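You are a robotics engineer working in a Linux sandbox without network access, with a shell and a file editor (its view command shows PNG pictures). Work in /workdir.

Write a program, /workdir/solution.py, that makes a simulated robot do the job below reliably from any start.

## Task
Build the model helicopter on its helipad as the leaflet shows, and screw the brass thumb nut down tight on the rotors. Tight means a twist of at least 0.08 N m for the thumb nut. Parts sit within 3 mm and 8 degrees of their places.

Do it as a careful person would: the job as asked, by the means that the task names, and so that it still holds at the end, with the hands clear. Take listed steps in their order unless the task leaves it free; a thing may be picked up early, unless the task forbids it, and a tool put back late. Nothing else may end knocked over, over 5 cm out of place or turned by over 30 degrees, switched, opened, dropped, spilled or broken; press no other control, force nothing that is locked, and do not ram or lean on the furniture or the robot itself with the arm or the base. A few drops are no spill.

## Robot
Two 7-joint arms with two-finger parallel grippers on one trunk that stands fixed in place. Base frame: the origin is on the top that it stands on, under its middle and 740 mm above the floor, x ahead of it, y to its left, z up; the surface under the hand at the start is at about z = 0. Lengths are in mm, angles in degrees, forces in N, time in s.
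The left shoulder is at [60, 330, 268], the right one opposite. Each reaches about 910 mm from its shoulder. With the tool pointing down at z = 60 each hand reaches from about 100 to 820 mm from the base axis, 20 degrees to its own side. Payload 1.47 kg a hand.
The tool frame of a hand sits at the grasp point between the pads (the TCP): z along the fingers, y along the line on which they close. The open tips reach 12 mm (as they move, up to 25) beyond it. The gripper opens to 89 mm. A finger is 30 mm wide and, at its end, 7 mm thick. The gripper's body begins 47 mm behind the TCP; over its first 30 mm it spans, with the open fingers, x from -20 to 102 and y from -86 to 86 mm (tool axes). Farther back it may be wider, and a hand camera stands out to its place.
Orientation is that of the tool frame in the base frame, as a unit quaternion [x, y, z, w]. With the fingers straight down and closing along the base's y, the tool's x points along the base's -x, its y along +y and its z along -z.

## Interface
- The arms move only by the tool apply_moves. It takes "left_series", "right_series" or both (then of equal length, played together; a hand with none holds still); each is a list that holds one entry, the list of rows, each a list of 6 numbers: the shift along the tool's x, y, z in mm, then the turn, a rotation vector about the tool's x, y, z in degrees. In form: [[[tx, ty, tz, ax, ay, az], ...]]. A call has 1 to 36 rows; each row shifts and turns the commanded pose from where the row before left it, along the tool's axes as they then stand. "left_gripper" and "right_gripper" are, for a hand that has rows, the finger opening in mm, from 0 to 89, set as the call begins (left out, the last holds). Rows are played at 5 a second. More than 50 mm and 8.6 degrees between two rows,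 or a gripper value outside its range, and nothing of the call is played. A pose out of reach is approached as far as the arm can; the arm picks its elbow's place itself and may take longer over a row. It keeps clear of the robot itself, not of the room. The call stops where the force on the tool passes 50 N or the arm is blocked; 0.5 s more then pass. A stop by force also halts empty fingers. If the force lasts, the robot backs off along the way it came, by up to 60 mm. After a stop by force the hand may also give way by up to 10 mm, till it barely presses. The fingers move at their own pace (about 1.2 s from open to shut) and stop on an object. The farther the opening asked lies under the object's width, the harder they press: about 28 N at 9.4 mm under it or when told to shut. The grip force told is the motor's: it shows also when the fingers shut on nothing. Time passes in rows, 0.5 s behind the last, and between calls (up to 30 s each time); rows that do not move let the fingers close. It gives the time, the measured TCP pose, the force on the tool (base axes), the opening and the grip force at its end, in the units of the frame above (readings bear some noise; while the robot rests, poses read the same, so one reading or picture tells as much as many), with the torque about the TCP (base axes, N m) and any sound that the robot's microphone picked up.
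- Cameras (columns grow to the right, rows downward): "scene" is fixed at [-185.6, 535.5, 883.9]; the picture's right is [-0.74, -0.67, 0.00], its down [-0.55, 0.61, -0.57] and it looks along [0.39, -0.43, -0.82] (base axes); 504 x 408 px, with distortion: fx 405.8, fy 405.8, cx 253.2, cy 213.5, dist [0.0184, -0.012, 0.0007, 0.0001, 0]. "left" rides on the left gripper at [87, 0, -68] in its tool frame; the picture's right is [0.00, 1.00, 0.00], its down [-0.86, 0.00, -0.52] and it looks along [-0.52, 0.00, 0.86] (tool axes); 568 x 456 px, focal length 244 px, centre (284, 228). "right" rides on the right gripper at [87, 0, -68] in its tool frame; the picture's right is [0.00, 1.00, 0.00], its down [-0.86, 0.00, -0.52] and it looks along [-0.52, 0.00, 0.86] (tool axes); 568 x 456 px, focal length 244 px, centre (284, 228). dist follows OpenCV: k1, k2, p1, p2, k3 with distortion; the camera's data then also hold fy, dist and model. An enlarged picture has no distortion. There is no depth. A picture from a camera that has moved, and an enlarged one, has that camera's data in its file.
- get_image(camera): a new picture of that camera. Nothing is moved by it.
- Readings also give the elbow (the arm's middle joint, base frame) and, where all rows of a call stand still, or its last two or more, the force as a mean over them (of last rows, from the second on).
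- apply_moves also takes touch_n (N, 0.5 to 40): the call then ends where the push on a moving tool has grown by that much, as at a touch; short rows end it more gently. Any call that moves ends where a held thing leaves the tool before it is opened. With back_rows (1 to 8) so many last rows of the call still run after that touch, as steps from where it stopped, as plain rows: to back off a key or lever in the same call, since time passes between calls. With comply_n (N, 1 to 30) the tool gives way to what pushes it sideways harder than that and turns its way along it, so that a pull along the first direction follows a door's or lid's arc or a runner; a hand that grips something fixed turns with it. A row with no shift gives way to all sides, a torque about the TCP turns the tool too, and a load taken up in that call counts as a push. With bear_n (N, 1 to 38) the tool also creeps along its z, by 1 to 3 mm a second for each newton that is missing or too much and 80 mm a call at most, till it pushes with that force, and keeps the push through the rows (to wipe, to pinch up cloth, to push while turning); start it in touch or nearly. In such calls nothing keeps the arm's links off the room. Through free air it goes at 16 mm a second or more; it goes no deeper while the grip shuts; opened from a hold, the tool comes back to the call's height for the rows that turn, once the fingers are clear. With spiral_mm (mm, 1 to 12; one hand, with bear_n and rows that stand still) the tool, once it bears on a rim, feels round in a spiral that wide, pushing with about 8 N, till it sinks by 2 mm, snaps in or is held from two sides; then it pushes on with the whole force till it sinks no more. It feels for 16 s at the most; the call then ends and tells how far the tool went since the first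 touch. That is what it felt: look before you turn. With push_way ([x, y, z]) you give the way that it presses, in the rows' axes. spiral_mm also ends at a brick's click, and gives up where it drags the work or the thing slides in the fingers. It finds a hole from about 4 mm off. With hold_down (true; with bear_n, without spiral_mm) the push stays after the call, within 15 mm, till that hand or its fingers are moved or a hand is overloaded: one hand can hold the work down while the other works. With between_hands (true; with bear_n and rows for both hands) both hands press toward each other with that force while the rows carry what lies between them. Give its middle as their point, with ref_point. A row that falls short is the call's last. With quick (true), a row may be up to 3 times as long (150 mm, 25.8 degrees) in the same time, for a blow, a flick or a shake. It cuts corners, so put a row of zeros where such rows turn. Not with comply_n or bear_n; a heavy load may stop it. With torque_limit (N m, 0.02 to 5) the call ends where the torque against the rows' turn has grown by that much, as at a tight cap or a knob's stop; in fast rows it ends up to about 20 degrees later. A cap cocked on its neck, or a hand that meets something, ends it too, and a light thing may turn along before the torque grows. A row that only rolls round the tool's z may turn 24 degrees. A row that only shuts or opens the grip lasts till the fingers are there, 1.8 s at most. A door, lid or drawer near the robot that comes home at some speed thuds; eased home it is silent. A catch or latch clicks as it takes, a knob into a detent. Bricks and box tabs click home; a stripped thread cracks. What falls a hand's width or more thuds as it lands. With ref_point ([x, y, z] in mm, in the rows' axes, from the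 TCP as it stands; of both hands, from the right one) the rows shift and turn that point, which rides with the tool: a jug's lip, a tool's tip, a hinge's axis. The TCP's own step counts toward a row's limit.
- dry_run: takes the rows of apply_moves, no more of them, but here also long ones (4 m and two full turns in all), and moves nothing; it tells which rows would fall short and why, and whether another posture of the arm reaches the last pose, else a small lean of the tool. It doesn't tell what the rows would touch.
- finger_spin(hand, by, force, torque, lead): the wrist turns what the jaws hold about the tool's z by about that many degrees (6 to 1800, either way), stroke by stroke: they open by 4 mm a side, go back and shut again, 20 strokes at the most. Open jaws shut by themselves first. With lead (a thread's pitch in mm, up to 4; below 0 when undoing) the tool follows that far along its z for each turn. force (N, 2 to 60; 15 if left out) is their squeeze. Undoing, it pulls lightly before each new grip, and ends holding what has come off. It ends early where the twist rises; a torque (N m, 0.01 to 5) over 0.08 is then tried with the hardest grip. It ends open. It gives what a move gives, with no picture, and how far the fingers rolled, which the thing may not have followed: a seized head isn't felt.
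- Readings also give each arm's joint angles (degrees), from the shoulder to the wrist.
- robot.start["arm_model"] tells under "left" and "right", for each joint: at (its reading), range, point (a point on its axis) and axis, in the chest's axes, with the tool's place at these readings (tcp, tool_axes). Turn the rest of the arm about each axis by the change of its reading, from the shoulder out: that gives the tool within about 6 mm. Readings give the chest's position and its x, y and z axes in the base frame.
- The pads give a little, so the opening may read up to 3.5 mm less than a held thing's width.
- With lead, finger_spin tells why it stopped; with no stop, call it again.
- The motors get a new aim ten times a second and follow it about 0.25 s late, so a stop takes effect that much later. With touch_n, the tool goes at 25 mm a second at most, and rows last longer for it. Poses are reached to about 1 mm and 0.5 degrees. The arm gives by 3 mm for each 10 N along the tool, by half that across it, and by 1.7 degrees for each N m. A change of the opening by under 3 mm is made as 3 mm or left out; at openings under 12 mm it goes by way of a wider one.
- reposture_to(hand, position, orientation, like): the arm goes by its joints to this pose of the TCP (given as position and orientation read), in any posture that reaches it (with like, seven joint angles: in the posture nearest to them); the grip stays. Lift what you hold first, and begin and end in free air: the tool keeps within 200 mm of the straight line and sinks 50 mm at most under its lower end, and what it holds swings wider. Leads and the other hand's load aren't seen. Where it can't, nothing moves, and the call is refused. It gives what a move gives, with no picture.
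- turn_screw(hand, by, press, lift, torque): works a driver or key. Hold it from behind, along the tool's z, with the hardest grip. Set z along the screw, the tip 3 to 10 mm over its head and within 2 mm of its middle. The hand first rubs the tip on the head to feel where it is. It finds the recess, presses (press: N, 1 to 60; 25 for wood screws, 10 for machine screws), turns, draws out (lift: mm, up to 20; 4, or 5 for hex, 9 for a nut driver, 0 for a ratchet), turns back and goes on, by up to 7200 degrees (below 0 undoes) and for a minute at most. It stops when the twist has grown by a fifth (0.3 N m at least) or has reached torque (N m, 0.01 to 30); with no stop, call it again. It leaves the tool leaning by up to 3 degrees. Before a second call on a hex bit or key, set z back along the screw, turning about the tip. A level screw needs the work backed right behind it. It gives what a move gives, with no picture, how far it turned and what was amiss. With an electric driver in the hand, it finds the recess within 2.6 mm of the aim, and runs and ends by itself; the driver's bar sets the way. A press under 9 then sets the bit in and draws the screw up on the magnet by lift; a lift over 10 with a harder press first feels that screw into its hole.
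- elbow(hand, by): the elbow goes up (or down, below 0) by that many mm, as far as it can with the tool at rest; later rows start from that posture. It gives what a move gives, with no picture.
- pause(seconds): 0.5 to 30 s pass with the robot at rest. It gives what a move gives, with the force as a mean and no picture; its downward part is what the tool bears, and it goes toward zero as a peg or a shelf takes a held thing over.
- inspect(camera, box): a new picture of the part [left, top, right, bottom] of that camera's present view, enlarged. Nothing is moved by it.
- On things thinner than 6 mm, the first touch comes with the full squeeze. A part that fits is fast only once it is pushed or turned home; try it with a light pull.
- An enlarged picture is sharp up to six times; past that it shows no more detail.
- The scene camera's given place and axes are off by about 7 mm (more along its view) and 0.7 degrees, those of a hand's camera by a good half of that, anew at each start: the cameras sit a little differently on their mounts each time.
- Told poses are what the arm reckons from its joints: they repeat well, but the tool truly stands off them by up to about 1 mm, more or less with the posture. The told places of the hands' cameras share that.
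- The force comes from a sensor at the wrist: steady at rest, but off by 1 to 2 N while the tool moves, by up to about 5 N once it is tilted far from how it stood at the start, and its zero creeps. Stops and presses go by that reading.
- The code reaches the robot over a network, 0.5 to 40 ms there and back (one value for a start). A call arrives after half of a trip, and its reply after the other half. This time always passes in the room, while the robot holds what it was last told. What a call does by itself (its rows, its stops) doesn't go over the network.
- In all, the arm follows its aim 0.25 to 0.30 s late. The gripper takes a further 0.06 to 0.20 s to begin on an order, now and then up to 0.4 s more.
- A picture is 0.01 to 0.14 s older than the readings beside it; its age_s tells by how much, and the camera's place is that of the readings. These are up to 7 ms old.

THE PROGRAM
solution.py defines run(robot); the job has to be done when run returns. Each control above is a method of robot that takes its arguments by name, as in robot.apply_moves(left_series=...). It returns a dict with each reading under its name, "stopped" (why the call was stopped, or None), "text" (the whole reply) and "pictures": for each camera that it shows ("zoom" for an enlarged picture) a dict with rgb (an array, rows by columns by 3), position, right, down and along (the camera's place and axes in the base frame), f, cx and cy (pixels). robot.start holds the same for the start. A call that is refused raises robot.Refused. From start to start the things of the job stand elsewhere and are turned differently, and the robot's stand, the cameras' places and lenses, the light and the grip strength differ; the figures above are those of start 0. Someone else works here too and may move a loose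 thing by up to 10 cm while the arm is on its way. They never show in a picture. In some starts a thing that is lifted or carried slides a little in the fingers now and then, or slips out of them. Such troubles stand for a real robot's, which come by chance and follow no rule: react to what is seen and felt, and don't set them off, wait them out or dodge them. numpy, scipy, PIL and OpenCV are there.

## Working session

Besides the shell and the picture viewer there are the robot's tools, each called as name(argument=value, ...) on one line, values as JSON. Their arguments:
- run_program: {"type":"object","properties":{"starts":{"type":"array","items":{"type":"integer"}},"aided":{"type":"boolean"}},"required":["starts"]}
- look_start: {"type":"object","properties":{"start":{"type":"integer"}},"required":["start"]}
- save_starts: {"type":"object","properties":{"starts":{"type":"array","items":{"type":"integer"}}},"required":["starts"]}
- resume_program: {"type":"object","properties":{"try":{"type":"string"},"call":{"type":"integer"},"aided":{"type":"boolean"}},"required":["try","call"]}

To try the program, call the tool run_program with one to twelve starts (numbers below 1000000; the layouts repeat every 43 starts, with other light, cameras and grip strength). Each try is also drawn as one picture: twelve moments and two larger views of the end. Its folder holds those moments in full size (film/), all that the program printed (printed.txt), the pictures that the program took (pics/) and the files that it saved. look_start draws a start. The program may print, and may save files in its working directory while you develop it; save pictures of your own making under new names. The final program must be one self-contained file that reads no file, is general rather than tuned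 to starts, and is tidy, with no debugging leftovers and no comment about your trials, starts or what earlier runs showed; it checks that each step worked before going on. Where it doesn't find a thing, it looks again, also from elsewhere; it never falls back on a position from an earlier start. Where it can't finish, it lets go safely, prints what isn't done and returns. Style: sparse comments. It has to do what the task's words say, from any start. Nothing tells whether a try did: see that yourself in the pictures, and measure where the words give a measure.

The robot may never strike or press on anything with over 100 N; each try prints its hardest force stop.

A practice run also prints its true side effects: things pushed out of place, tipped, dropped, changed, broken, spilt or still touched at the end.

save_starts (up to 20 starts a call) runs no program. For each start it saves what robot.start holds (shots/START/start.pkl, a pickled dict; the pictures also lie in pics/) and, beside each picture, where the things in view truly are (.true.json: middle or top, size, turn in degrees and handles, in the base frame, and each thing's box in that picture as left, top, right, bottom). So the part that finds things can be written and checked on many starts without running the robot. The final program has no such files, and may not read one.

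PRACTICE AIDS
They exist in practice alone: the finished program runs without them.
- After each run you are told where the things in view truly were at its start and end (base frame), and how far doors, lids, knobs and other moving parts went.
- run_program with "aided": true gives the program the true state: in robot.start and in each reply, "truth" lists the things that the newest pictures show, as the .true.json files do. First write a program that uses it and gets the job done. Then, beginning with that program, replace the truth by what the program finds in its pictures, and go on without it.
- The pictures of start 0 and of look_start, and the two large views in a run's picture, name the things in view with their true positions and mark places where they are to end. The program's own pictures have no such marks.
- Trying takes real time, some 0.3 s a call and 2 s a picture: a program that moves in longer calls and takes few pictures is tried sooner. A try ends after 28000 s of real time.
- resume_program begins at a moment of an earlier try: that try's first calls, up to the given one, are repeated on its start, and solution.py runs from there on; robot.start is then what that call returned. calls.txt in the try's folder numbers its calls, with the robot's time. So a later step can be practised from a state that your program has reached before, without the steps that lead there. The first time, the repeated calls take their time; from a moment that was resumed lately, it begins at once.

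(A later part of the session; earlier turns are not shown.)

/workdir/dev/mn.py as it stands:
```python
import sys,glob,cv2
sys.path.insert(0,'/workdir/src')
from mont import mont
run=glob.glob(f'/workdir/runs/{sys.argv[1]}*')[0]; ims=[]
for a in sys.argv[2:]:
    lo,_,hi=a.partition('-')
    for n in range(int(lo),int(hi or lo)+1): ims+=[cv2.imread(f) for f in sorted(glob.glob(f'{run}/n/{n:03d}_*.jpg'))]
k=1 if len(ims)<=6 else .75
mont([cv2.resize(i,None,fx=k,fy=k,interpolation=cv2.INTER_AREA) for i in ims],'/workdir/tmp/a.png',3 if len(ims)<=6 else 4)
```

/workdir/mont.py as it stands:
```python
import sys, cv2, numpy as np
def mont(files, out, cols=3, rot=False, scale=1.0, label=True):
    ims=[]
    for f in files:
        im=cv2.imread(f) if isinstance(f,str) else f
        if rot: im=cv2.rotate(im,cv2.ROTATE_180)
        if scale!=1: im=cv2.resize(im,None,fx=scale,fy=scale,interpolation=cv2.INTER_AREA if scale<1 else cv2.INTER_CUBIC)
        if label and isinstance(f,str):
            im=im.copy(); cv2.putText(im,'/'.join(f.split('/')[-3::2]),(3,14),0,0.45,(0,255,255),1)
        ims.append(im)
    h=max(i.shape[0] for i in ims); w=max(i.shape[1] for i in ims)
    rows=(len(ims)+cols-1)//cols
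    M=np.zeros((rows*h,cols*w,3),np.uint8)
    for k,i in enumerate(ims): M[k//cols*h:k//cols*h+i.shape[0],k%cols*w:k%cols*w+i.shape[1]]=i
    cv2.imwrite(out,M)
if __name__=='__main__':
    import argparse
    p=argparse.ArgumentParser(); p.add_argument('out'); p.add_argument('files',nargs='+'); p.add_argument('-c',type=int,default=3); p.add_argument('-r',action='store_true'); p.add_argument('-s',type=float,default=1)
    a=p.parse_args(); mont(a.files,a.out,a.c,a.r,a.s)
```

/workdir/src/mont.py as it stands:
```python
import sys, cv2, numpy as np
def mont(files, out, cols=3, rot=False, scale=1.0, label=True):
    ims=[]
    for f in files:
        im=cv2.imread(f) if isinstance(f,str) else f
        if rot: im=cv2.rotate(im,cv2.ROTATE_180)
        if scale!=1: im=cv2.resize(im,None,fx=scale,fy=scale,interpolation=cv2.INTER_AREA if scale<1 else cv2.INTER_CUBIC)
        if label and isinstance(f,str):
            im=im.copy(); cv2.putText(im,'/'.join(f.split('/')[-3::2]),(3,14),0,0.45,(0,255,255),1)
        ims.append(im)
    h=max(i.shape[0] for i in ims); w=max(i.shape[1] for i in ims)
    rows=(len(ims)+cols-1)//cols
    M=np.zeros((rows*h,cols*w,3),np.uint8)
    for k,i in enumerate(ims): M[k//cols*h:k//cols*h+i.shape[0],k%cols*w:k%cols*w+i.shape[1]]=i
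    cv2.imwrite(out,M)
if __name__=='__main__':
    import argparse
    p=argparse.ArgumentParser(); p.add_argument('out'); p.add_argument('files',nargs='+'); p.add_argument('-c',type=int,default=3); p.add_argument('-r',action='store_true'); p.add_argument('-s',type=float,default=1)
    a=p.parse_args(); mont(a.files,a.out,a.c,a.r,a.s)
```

```bash
cd /workdir; cut -c1-330 runs/026_start1/log.txt
```

```text
{'rotor': np.float64(1.18), 'second rotor': np.float64(1.16), 'cabin': np.float64(1.11), 'boom': np.float64(1.18), 'gear': np.float64(1.08), 'cowl': np.float64(1.1), 'canopy': np.float64(0.97), 'fin': np.float64(1.16), 'nut': np.float64(1.09), 'spacer': np.float64(1.07)} [(array([ 0.5,  0.3, -0.8]), array([ 1.5, -1.1, -0.1])), (
checkpoint helipad 58.0 cpu 15
== gear seat r c8/1 w54+16 lean 0>0 s0 d4.5 at [333.5 117.3   8. ] 58.0
#1 follow gear s0.86 c0.79 n458 d[ 0.5 -0.1  0. ] r[0. 0. 0.]
#2 follow gear s0.78 c0.62 n413 d[ 0.8 -0.7  0. ] r[-0.  -0.   0.1]
grip gear [ 1.2 -0.1  0.4] 54.0 54
#3 gripped gear s0.70 c0.59 n411 d[-1.1  0.2 -0. ] r[0.8 0.4 0.7]
#4 SLID 0.32 gear s0.77 c0.52 n412 d[-0.6  0.3 -3.2] r[-0.1 -0.2 -0.2]
#5 pad  s0.90 c0.00 n794 d[0.5 1.  0.6] r[-0.1  0.2  0. ]
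#6 held gear s0.75 c0.52 n413 d[ 0.4 -0.5  0. ] r[-0.1 -0.   0.1]
#7 pad  s0.83 c0.00 n1437 [0.9, 0.74] d[0.  0.1 0.3] r[ 0. -0. -0.]
 try 0 [ 0.4  0.1 -0.8] [ 0.  -0.6]
  lower 16.5 [-0.5  0.  -0.7] [-0.3  0.1 16.5] stopped in row 5 (right hand): the force on the tool changed by as much as was asked; the commanded pose now lies on the row's line, as far along as the tool got
  lower 0.8 [ 0.  -0.1  0.5] [-0.3  0.2  0.8] stopped in row 7 (right hand): the force on the tool changed by as much as was asked; the commanded pose now lies on the row's line, as far along as the tool got
#8 sits gear s0.87 c0.67 n431 d[ 0.6 -0.2  0.8] r[ 0.2  0.2 -0.6]
checkpoint gear 103.5 cpu 16
== cabin seat r c30/10 w44+16 lean 10>10 s-0 d11.2 at [265.2 307.5   8. ] 103.5
#9 follow cabin s0.87 c0.88 n540 d[-0.8 -0.5  0. ] r[-0.   0.   0.1]
#10 follow cabin s0.85 c0.71 n484 d[ 0.4 -0.4  0. ] r[-0.  0.  0.]
grip cabin [ 0.4  0.  -0.4] 44.0 44
#11 gripped cabin s0.87 c0.55 n285 d[0.1 0.5 0.3] r[-0.2  0.5  0.3]
#12 held cabin s0.84 c0.68 n286 d[ 0.1 -0.3  0. ] r[ 0.  -0.2 -0.1]
#13 pad  s0.70 c0.00 n95 d[ 1.  -0.5 -1.8] r[-0.2 -0.  -0.1]
#14 held cabin s0.83 c0.74 n285 d[ 0.1  0.1 -0. ] r[-0.   0.   0.1]
#15 pad  s0.73 c0.00 n372 [0.69, 0.75] d[ 0.  -0.3  0.6] r[-0.  -0.1  0.1]
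 try 0 [-0.7 -0.2 -0.6] [ 0.9 -0.3]
  lower 8.3 [ 0.8  0.3 -1.3] [-0.  -0.2  8.3] stopped in row 3 (right hand): the force on the tool changed by as much as was asked; the commanded pose now lies on the row's line, as far along as the tool got
#16 held cabin s0.83 c0.74 n281 d[-0.1 -0.2  0. ] r[-0.1  0.1  0.1]
#17 pad  s0.74 c0.00 n647 [0.69, 0.75, 0.76] d[-0.1 -0.  -0.3] r[ 0.  -0.1  0. ]
 try 1 [ 0.   0.3 -0.8] [ 0.1 -0.6]
  lower 9.4 [ 0.1 -0.7 -0.6] [-0.1  0.2  9.4] stopped in row 3 (right hand): the force on the tool changed by as much as was asked; the commanded pose now lies on the row's line, as far along as the tool got
 try 2 [-0.1 -0.6 -0.6] [0.  0.7]
  lower 0.3 [0.3 0.7 1. ] [0.1 0.5 0.3] stopped in row 6 (right hand): the force on the tool changed by as much as was asked; the commanded pose now lies on the row's line, as far along as the tool got
#18 sits cabin s0.87 c0.93 n513 d[ 0.3 -0.5  0.8] r[ 0.4  0.3 -0.5]
checkpoint cabin 140.6 cpu 18
== boom seat l c16/2 w22+16 lean 0>0 s0 d6.0 at [352.6 297.3   8. ] 140.6
#19 follow boom s0.93 c0.87 n307 d[-1.  -0.9 -0. ] r[ 0. -0. -0.]
#20 follow boom s0.90 c0.83 n288 d[-0.3 -0.2 -0. ] r[ 0. -0.  0.]
grip boom [ 0.2 -0.1 -0.1] 22.0 22
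#21 gripped boom s0.73 c0.80 n159 d[ 0.5 -0.4 -0.1] r[-0.1  0.  -0. ]
#22 examine boom s0.84 c0.75 n795 [0.8, 0.88] at [351.1 298.6  20. ] tilt 0
== boom seat l c17/2 w22+16 lean 0>0 s0 d6.0 at [351.1 298.6   8. ] 191.7
#23 follow boom s0.93 c0.88 n307 d[-0.8 -1.6 -0. ] r[ 0. -0. -0.]
#24 follow boom s0.87 c0.84 n288 d[-0.1  0.5 -0. ] r[ 0. -0.  0.]
grip boom [ 0.7  0.3 -0.1] 22.0 22
#25 gripped boom s0.75 c0.80 n159 d[ 0.9 -0.4 -0.1] r[-0.   0.1  0.1]
#26 held boom s0.80 c0.69 n159 d[-1.4  1.  -0. ] r[ 0.  -0.   0.1]
#27 pad  s0.72 c0.00 n269 d[-0.8 -0.1 -0.5] r[ 0.   0.3 -0. ]
#28 held boom s0.74 c0.43 n159 d[ 0.1 -0.1 -0. ] r[ 0.  -0.  -0.1]
#29 pad  s0.65 c0.00 n506 [0.72, 0.58] d[ 0.1  0.  -0. ] r[ 0.  0. -0.]
 try 0 [-0.3  0.3 -0.4] [-0.2  0.2]
  lower 0.4 [-0.5  0.7  0.8] [-0.6  0.2  0.4] stopped in row 6 (left hand): the force on the tool changed by as much as was asked; the commanded pose now lies on the row's line, as far along as the tool got
#30 sits boom s0.96 c0.83 n287 d[-0.3  0.2  0.4] r[0. 0. 0.]
checkpoint boom 222.9 cpu 28
== canopy seat l c18/1 w42+16 lean 0>0 s0 d4.5 at [ 227.3 -341.3    8. ] 222.9
#31 follow canopy s0.79 c0.74 n261 d[-0.1 -0.9 -0. ] r[ 0.  -0.  -0.2]
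#32 follow canopy s0.76 c0.60 n260 d[ 0.   0.2 -0. ] r[0.  0.  0.1]
grip canopy [-0.5  0.1  0. ] 41.2 41.5
#33 gripped canopy s0.78 c0.65 n257 d[-0.3 -0.1 -0.8] r[0.9 1.5 1.2]
#34 examine canopy s0.59 c0.81 n477 [0.49, 0.72] at [ 235.8 -329.5   29.3] tilt 34
== canopy seat l c44/16 w42+16 lean 34>0 s0 d4.5 at [ 233.1 -336.1   19. ] 264.5
#35 follow canopy s0.59 c0.94 n225 d[-1.3  0.  -0. ] r[0.  0.  0.2]
#36 follow canopy s0.57 c0.89 n218 d[ 0.3 -0.4 -0. ] r[ 0.  -0.  -0.9]
grip canopy [-0.1  0.2 -0.3] 42.0 41.5
#37 gripped canopy s0.69 c0.83 n178 d[ 0.4  0.1 -0.4] r[ 1.3  1.  -0.1]
#38 SLID 0.52 canopy s0.76 c0.55 n185 d[ 3.6 -0.5 -2. ] r[-0.4 -1.2 -0.3]
#39 pad  s0.89 c0.00 n360 d[-0.1 -1.1 -0.2] r[ 0.4 -0.1 -0. ]
#40 examine canopy s0.71 c0.63 n490 [0.69, 0.73] at [354.7  34.7  20.4] tilt 172
== canopy ASIDE l c150/5 w42+16 lean 12>55 s0 d9.0 at [356.4  35.3  32.8] 312.7
#41 follow canopy s0.60 c0.78 n263 d[ 0.5  0.5 -0. ] r[ 0.  -0.  -0.3]
#42 follow canopy s0.54 c0.37 n234 d[-0.7 -0.6 -0. ] r[ 0.  -0.   0.1]
grip canopy [ 0.5 -0.7 -0.5] 41.2 41.5
#43 gripped canopy s0.85 c0.18 n230 d[ 1.4 -0.3  0.4] r[-0.8 -6.5 -0.9]
#44 examine canopy s0.84 c0.73 n456 [0.79, 0.88] at [353.2  45.9  24.3] tilt 90
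== canopy ASIDE l c55/36 w42+16 lean 40>25 s-0 d6.7 at [353.2  33.4  24.3] 352.1
#45 follow canopy s0.74 c0.64 n263 d[ 0.5 -0.9  0. ] r[-0.  -0.   1.3]
#46 follow canopy s0.77 c0.68 n253 d[-0.1  0.5  0. ] r[ 0.   0.  -1.4]
grip canopy [-0.5 -0.  -0.4] 40.4 41.5
#47 gripped canopy s0.83 c0.70 n226 d[-0.5 -0.3  0.7] r[0.  0.4 1.1]
#48 examine canopy s0.90 c0.73 n462 [0.87, 0.93] at [357.1  34.5  20.5] tilt 0
== canopy seat l c9/1 w42+16 lean 0>0 s0 d4.5 at [357.1  34.5   8. ] 386.5
#49 follow canopy s0.82 c0.82 n261 d[ 0.4  0.2 -0. ] r[ 0. -0.  0.]
#50 follow canopy s0.83 c0.56 n260 d[-0.1 -0.4 -0. ] r[ 0.  -0.   0.1]
grip canopy [-0.1 -0.  -0.4] 41.2 41.5
#51 gripped canopy s0.80 c0.36 n258 d[ 0.2 -0.6 -0.5] r[-0.3  1.  -0.8]
#52 examine canopy s0.90 c0.80 n466 [0.88, 0.92] at [353.9  35.7  20.5] tilt 0
== canopy seat l c9/1 w42+16 lean 0>0 s0 d4.5 at [353.9  35.7   8. ] 431.2
#53 follow canopy s0.82 c0.82 n261 d[-0.3 -1.4 -0. ] r[ 0.  -0.  -0.1]
#54 follow canopy s0.83 c0.56 n260 d[ 0.1  0.1 -0. ] r[ 0.  -0.   0.3]
grip canopy [ 0.6  0.1 -0.1] 41.2 41.5
#55 gripped canopy s0.80 c0.34 n257 d[-0.2 -0.5 -0.4] r[-0.6  1.1 -1.5]
#56 SLID 0.60 canopy s0.77 c0.62 n260 d[ 3.8  1.2 -1. ] r[ 0.6 -3.3  0.4]
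#57 pad  s0.81 c0.00 n473 d[-0.   1.6 -0.2] r[-0.4 -0.1  0. ]
#58 held canopy s0.81 c0.70 n260 d[ 0.6 -0.4  0. ] r[-0.1 -0.2 -0.1]
#59 pad  s0.74 c0.00 n893 [0.81, 0.65] d[0.2 0.1 0.1] r[-0.1 -0.  -0. ]
 try 0 [ 0.1 -0.5 -0.4] [-0.3  0.5]
  lower -0.1 [-0.4  0.4  0.6] [ 0.2 -0.8 -0.1] stopped in row 6 (left hand): the force on the tool changed by as much as was asked; the commanded pose now lies on the row's line, as far along as the tool got
#60 sits canopy s0.72 c0.66 n263 d[ 0.4 -2.1  4. ] r[ 1.3  0.1 -0.3]
#61 pad  s0.86 c0.00 n653 [0.85, 0.88] d[-0.8 -0.6  0.1] r[0.3 0.1 0. ]
#62 sits canopy s0.87 c0.90 n424 [0.84, 0.9] d[ 0.5 -0.5  0.1] r[ 0.1 -0.2  0.1]
checkpoint canopy 465.2 cpu 63
== cowl seat l c15/2 w34+16 lean 0>0 s0 d6.0 at [ 279.5 -184.9    8. ] 465.2
#63 follow cowl s0.87 c0.66 n218 d[ 0.8 -0.9 -0. ] r[-0.  0. -0.]
#64 follow cowl s0.86 c0.37 n213 d[ 0.2  0.  -0. ] r[-0.   0.  -0.1]
grip cowl [ 0.8  0.3 -0.1] 34.0 34
#65 gripped cowl s0.86 c0.39 n211 d[ 0.6  0.1 -0.6] r[ 0.2 -0.2 -0.1]
#66 held cowl s0.87 c0.30 n210 d[-0.1 -0.  -0. ] r[-0.   0.5  0.1]
#67 pad  s0.90 c0.00 n536 d[ 0.9 -0.1 -0.3] r[-0.1  0.2 -0. ]
#68 held cowl s0.85 c0.27 n210 d[0.3 0.2 0. ] r[0.1 0.2 0.1]
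#69 pad  s0.84 c0.00 n1026 [0.9, 0.77] d[ 0.  0. -0.] r[ 0. -0. -0.]
 try 0 [ 0.2 -0.4  0.9] [ 0.3 -0.2]
  lower 0.5 [0.2 0.1 0.9] [0.  0.4 0.5] stopped in row 25 (left hand): the force on the tool changed by as much as was asked; the commanded pose now lies on the row's line, as far along as the tool got
#70 sits cowl s0.88 c0.89 n154 d[-0.2 -0.1  0.3] r[0.2 0.1 0. ]
checkpoint cowl 491.8 cpu 64
== fin seat r c43/33 w6+16 lean 20>20 s0 d9.0 at [ 268.5 -394.4   -0. ] 491.8
#71 follow fin s0.87 c0.77 n175 d[1.2 0.3 0. ] r[-0.   0.  -0.4]
#72 follow fin s0.90 c0.77 n168 d[-0.3 -0.2  0. ] r[ 0.   0.  -0.1]
grip fin [-0.4  0.2 -0.1] 6.0 6
#73 gripped fin s0.73 c0.62 n163 d[0.2 0.1 0.2] r[-0.  -1.  -0.8]
#74 SLID 0.50 fin s0.78 c0.49 n166 d[ 0.3 -0.5 -3.5] r[-0.1 -2.4  0.4]
#75 pad  s0.94 c0.00 n174 d[0.2 1.1 1.6] r[-0.3  0.   0. ]
#76 boom boom s0.95 c0.00 n261 d[-0.4 -0.3  0.4] r[ 0.4  0.  -0. ]
#77 held fin s0.77 c0.47 n166 d[-0.2 -0.2 -0. ] r[ 0.  -0.  -0.5]
#78 pad  s0.94 c0.00 n321 [0.94, 0.94] d[0.1 0.5 0.6] r[-0.3 -0.   0. ]
#79 boom boom s0.93 c0.00 n172 d[-0.  -0.6  0.1] r[ 0.1 -0.  -0.1]
 try 0 [-0.1 -0.1  0. ] [-0.2 -0. ]
  lower -0.5 [-0.4  0.3  5.2] [ 0.4  0.7 -0.5] None
#80 sits fin s0.89 c0.63 n161 d[ 0.  -0.  -1.5] r[0.4 0.  0.9]
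checkpoint fin 525.4 cpu 66
== rotor seat r c10/2 w22+16 lean 0>0 s0 d6.0 at [ 348.1 -234.8    8. ] 525.4
#81 follow rotor s0.86 c0.79 n324 d[ 1.9 -0.6  0. ] r[ 0.  -0.  -0.1]
#82 follow rotor s0.80 c0.77 n308 d[0.4 0.  0. ] r[-0.   0.   0.2]
grip rotor [-0.2  0.3 -0.3] 22.0 22
#83 gripped rotor s0.83 c0.79 n190 d[ 0.6 -0.2 -0.2] r[ 0.4 -0.8 -0. ]
#84 held rotor s0.94 c0.59 n190 d[-0.1  0.1  0. ] r[-0.   0.1 -0.1]
#85 pad  s0.80 c0.00 n491 d[ 0.4 -0.6 -0.9] r[ 0.2 -0.1 -0. ]
#86 held rotor s0.93 c0.60 n191 d[-0. -0.  0.] r[-0.   0.2 -0.1]
#87 pad  s0.76 c0.00 n1021 [0.8, 0.73] d[ 0.  -0.2 -0.4] r[ 0.3 -0.  -0. ]
 try 0 [ 0.  -0.2  0. ] [-0.1 -0.6]
  lower 0.1 [ 0.1 -0.1  1. ] [0.4 0.3 0.1] stopped in row 20 (right hand): the force on the tool changed by as much as was asked; the commanded pose now lies on the row's line, as far along as the tool got
#88 sits rotor s0.86 c0.82 n303 d[ 0.1 -0.6  0.1] r[0.3 0.  0.2]
checkpoint rotor 558.4 cpu 67
== spacer seat r c31/12 w16+16 lean 0>0 s11 d4.5 at [181.9 319.4   8. ] 558.4
#89 follow spacer s0.84 c0.50 n172 d[-0.6  0.   0. ] r[ 0.   0.  -2.3]
#90 follow spacer s0.81 c0.44 n164 d[-0.3 -0.1  0. ] r[ 0.   0.  -2.1]
grip spacer [-1.  -0.2 -0.3] 16.0 16
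#91 gripped spacer s0.85 c0.40 n162 d[-0.   0.3  0.4] r[ 0.  -0.8  1.5]
#92 held spacer s0.84 c0.33 n163 d[ 0.  -0.2  0.1] r[-0.1  0.  -0.1]
#93 pad  s0.85 c0.00 n414 d[-0.6 -0.8  0.3] r[ 0.5 -0.1 -0.1]
#94 held spacer s0.78 c0.35 n163 d[0.4 0.  0.1] r[ 0.  -0.1  0. ]
#95 pad  s0.84 c0.00 n697 [0.85, 0.81] d[ 0.1 -0.2  0.1] r[ 0.1 -0.1 -0.1]
 try 0 [ 0.1 -0.4  0.5] [0.2 0.5]
  lower -0.7 [-0.4 -0.3  1.1] [ 0.1  0.1 -0.7] stopped in row 15 (right hand): the force on the tool changed by as much as was asked; the commanded pose now lies on the row's line, as far along as the tool got
#96 sits spacer s0.76 c0.82 n87 d[-0.5 -0.2 -0.7] r[0.9 0.1 1.3]
checkpoint spacer 590.0 cpu 71
== second rotor seat l c6/2 w22+16 lean 0>1 s0 d6.0 at [419.1  54.7   8. ] 590.0
#97 follow second rotor s0.92 c0.78 n325 d[ 0.2 -0.4 -0. ] r[-0.  -0.  -0.1]
#98 follow second rotor s0.92 c0.68 n308 d[-0.1  0.  -0. ] r[0. 0. 0.]
grip second rotor [-0.3  0.   0.1] 22.0 22
#99 gripped second rotor s0.86 c0.54 n191 d[ 0.2  0.7 -0.1] r[ 0.  -1.1 -0.1]
#100 held second rotor s0.90 c0.57 n192 d[ 0.4 -0.6 -0. ] r[-0.   0.   0.1]
#101 pad  s0.81 c0.00 n516 d[-0.4  0.1 -1.3] r[-0.4  0.3  0.2]
#102 held second rotor s0.92 c0.55 n190 d[-0.4  0.3  0. ] r[-0.   0.2  0.1]
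#103 pad  s0.79 c0.00 n1049 [0.82, 0.76] d[-0.   0.1 -0. ] r[-0.1  0.  -0. ]
 try 0 [-0.5  0.4  0.3] [0.9 0.2]
  lower 12.9 [-0.3 -0.3  0.7] [-0.3 -0.4 12.9] stopped in row 8 (left hand): the force on the tool changed by as much as was asked; the commanded pose now lies on the row's line, as far along as the tool got
  lower 12.6 [ 0.  -0.7 -0.2] [-0.2 -0.  12.6] stopped in row 3 (left hand): the force on the tool changed by as much as was asked; the commanded pose now lies on the row's line, as far along as the tool got
#104 held second rotor s0.93 c0.56 n191 d[-0.1 -0.4  0. ] r[-0.   0.2 -0. ]
#105 pad  s0.77 c0.00 n1586 [0.81, 0.76, 0.76] d[ 0.   0.2 -0. ] r[-0.1 -0.1  0. ]
 try 1 [ 0.3 -0.5 -0.7] [ 0.5 -0.2]
  lower 12.9 [-0.2  0.1  0.3] [-0.3 -1.  12.9] stopped in row 8 (left hand): the force on the tool changed by as much as was asked; the commanded pose now lies on the row's line, as far along as the tool got
  lower 0.5 [-0.1  0.1  1.1] [ 0.  -0.1  0.5] stopped in row 6 (left hand): the force on the tool changed by as much as was asked; the commanded pose now lies on the row's line, as far along as the tool got
#106 sits second rotor s0.90 c0.82 n318 d[-0.4  0.1 -0.3] r[ 0.3 -0.2  0.1]
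checkpoint second rotor 629.4 cpu 72
== nut seat l c12/1 w26+16 lean 0>0 s0 d4.5 at [ 285.2 -287.     8. ] 629.4
#107 follow nut s0.80 c0.86 n111 d[ 1.1 -0.4 -0. ] r[-0.   0.   6.9]
#108 follow nut s0.84 c0.84 n108 d[ 0.2  0.  -0. ] r[-0.   0.  -0.9]
grip nut [ 0.2 -0.6 -0.1] 25.2 25.5
#109 gripped nut s0.86 c0.87 n108 d[ 0.3  0.3 -0.3] r[-0.4  0.5  3.5]
#110 examine nut s0.92 c0.65 n209 [0.94, 0.89] at [ 283.4 -270.6   14.5] tilt 0
== nut seat l c12/1 w26+16 lean 0>0 s0 d4.5 at [ 283.4 -270.6    8. ] 663.8
#111 follow nut s0.84 c0.84 n111 d[-1.2  0.1 -0. ] r[-0.   0.  -2.9]
#112 follow nut s0.88 c0.84 n109 d[-0.2 -0.1 -0. ] r[-0.   0.  -0.7]
grip nut [ 0.3  0.9 -0.1] 25.2 25.5
#113 gripped nut s0.86 c0.85 n107 d[-0.1  0.  -0.4] r[0.4 0.5 2.1]
#114 held nut s0.83 c0.76 n108 d[ 0.4 -0.6 -0. ] r[-0.   0.1 -0.1]
#115 pad  s0.86 c0.00 n348 d[ 0.2 -0.1 -0.3] r[ 0.  -0.1 -0.1]
#116 held nut s0.83 c0.77 n108 d[-0.   0.3 -0. ] r[-0.1  0.1 -0.2]
#117 pad  s0.86 c0.00 n604 [0.86, 0.87] d[-0.   0.  -0.1] r[0. 0. 0.]
 try 0 [-0.2  0.4 -0.2] [-0.3  0.2]
  lower 0.6 [0.  0.3 0.1] [ 0.7 -0.2  0.6] stopped in row 4 (left hand): the force on the tool changed by as much as was asked; the commanded pose now lies on the row's line, as far along as the tool got
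clock: 740.8
left_position: [216.4, -44.9, 171.6]
left_orientation: [-0.233, 0.973, -0.008, 0.005]
left_ft_force: [0.1, 0.4, -0.2]
left_mean force: [0.14, 0.29, -0.1]
left_ft_torque: [-0.07, 0.02, 0.0]
left_gripper_width: 38.4
left_finger_force: 0.0
left_joint angles: [49.0, -9.1, 18.1, 136.4, 3.1, 51.4, -88.1]
left_elbow: [50.2, 317.0, 565.0]
right_position: [333.4, -202.5, 796.8]
right_orientation: [0.877, 0.195, 0 [ -3.3  -0.  132. ]
clock: 791.6
left_position: [216.2, -43.6, 168.9]
left_orientation: [-0.23, 0.973, -0.014, 0.008]
left_ft_force: [-0.3, 0.0, -0.2]
left_mean force: [-0.14, 0.06, -0.22]
left_ft_torque: [-0.01, -0.05, 0.01]
left_gripper_width: 38.4
left_finger_force: 0.0
left_joint angles: [44.9, -9.9, 22.2, 137.7, 4.1, 49.8, -89.2]
left_elbow: [44.0, 317.9, 564.8]
right_position: [333.4, -202.5, 796.8]
right_orientation: [0.877, 0.19 [ -4.6  -0.3 129.3]
clock: 850.3
left_position: [215.9, -43.0, 169.8]
left_orientation: [0.708, -0.706, 0.016, -0.003]
left_ft_force: [0.0, -0.3, -0.1]
left_mean force: [-0.07, -0.3, -0.07]
left_ft_torque: [0.04, -0.01, 0.0]
left_gripper_width: 38.4
left_finger_force: 0.0
left_joint angles: [38.2, -10.6, 28.9, 137.5, 5.4, 50.4, -26.4]
left_elbow: [37.0, 316.1, 563.9]
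right_position: [333.4, -202.5, 796.8]
right_orientation: [0.877, 0.19 [ -5.2  -0.6 130.2]
checkpoint nut 852.8 cpu 77
```

View /workdir/runs/026_start1/film.png

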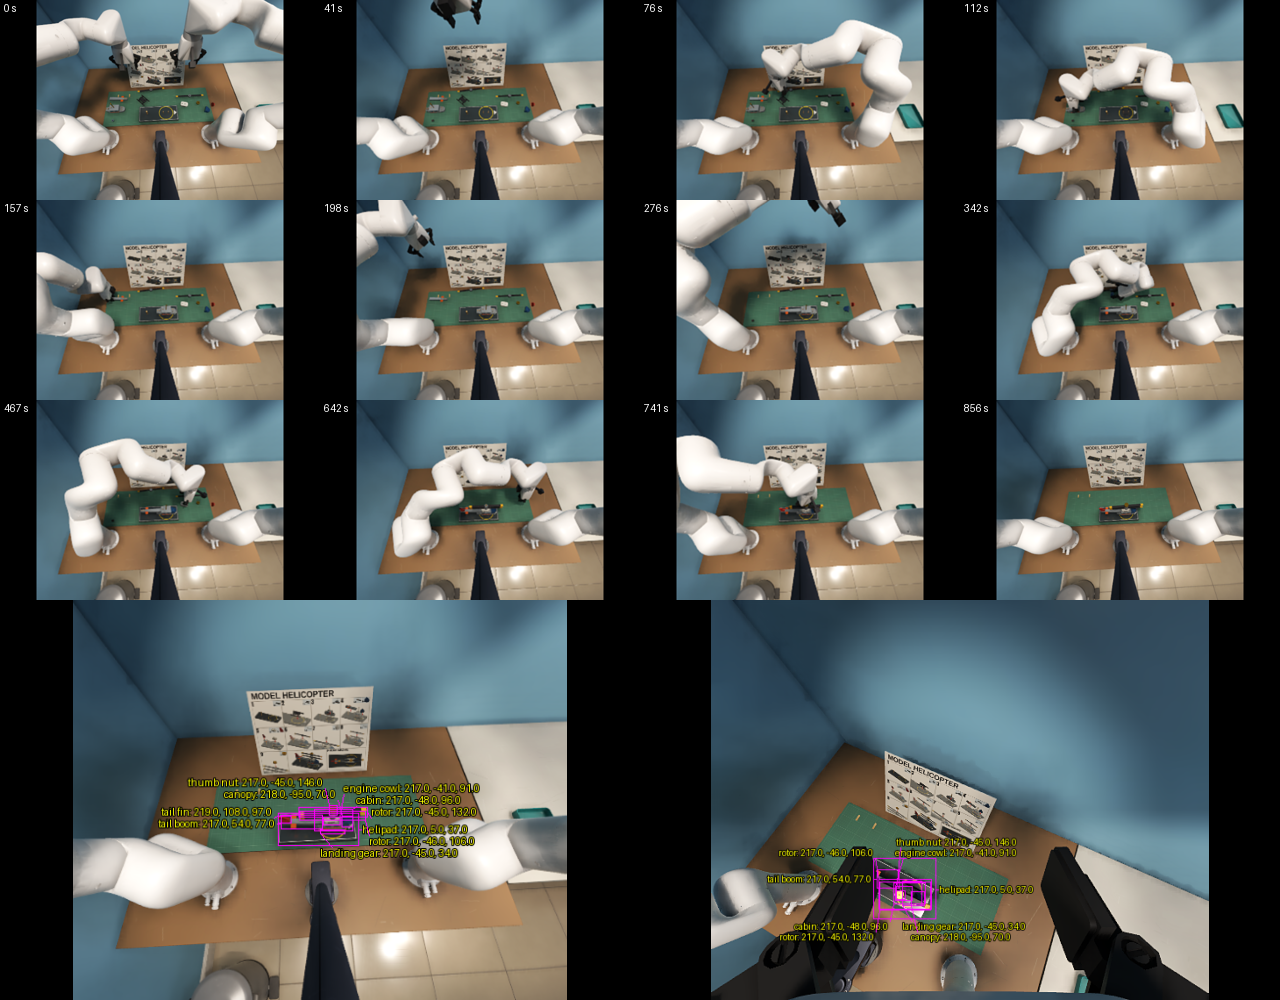

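```bash
cd /workdir && python dev/mn.py 026 33-40 43 60; grep -n -i "spin\|left the tool" runs/026_start1/calls.txt | cut -c1-250
```

```text
585:585 740.8 s finger_spin
586:586 791.6 s finger_spin
587:587 850.3 s finger_spin
```

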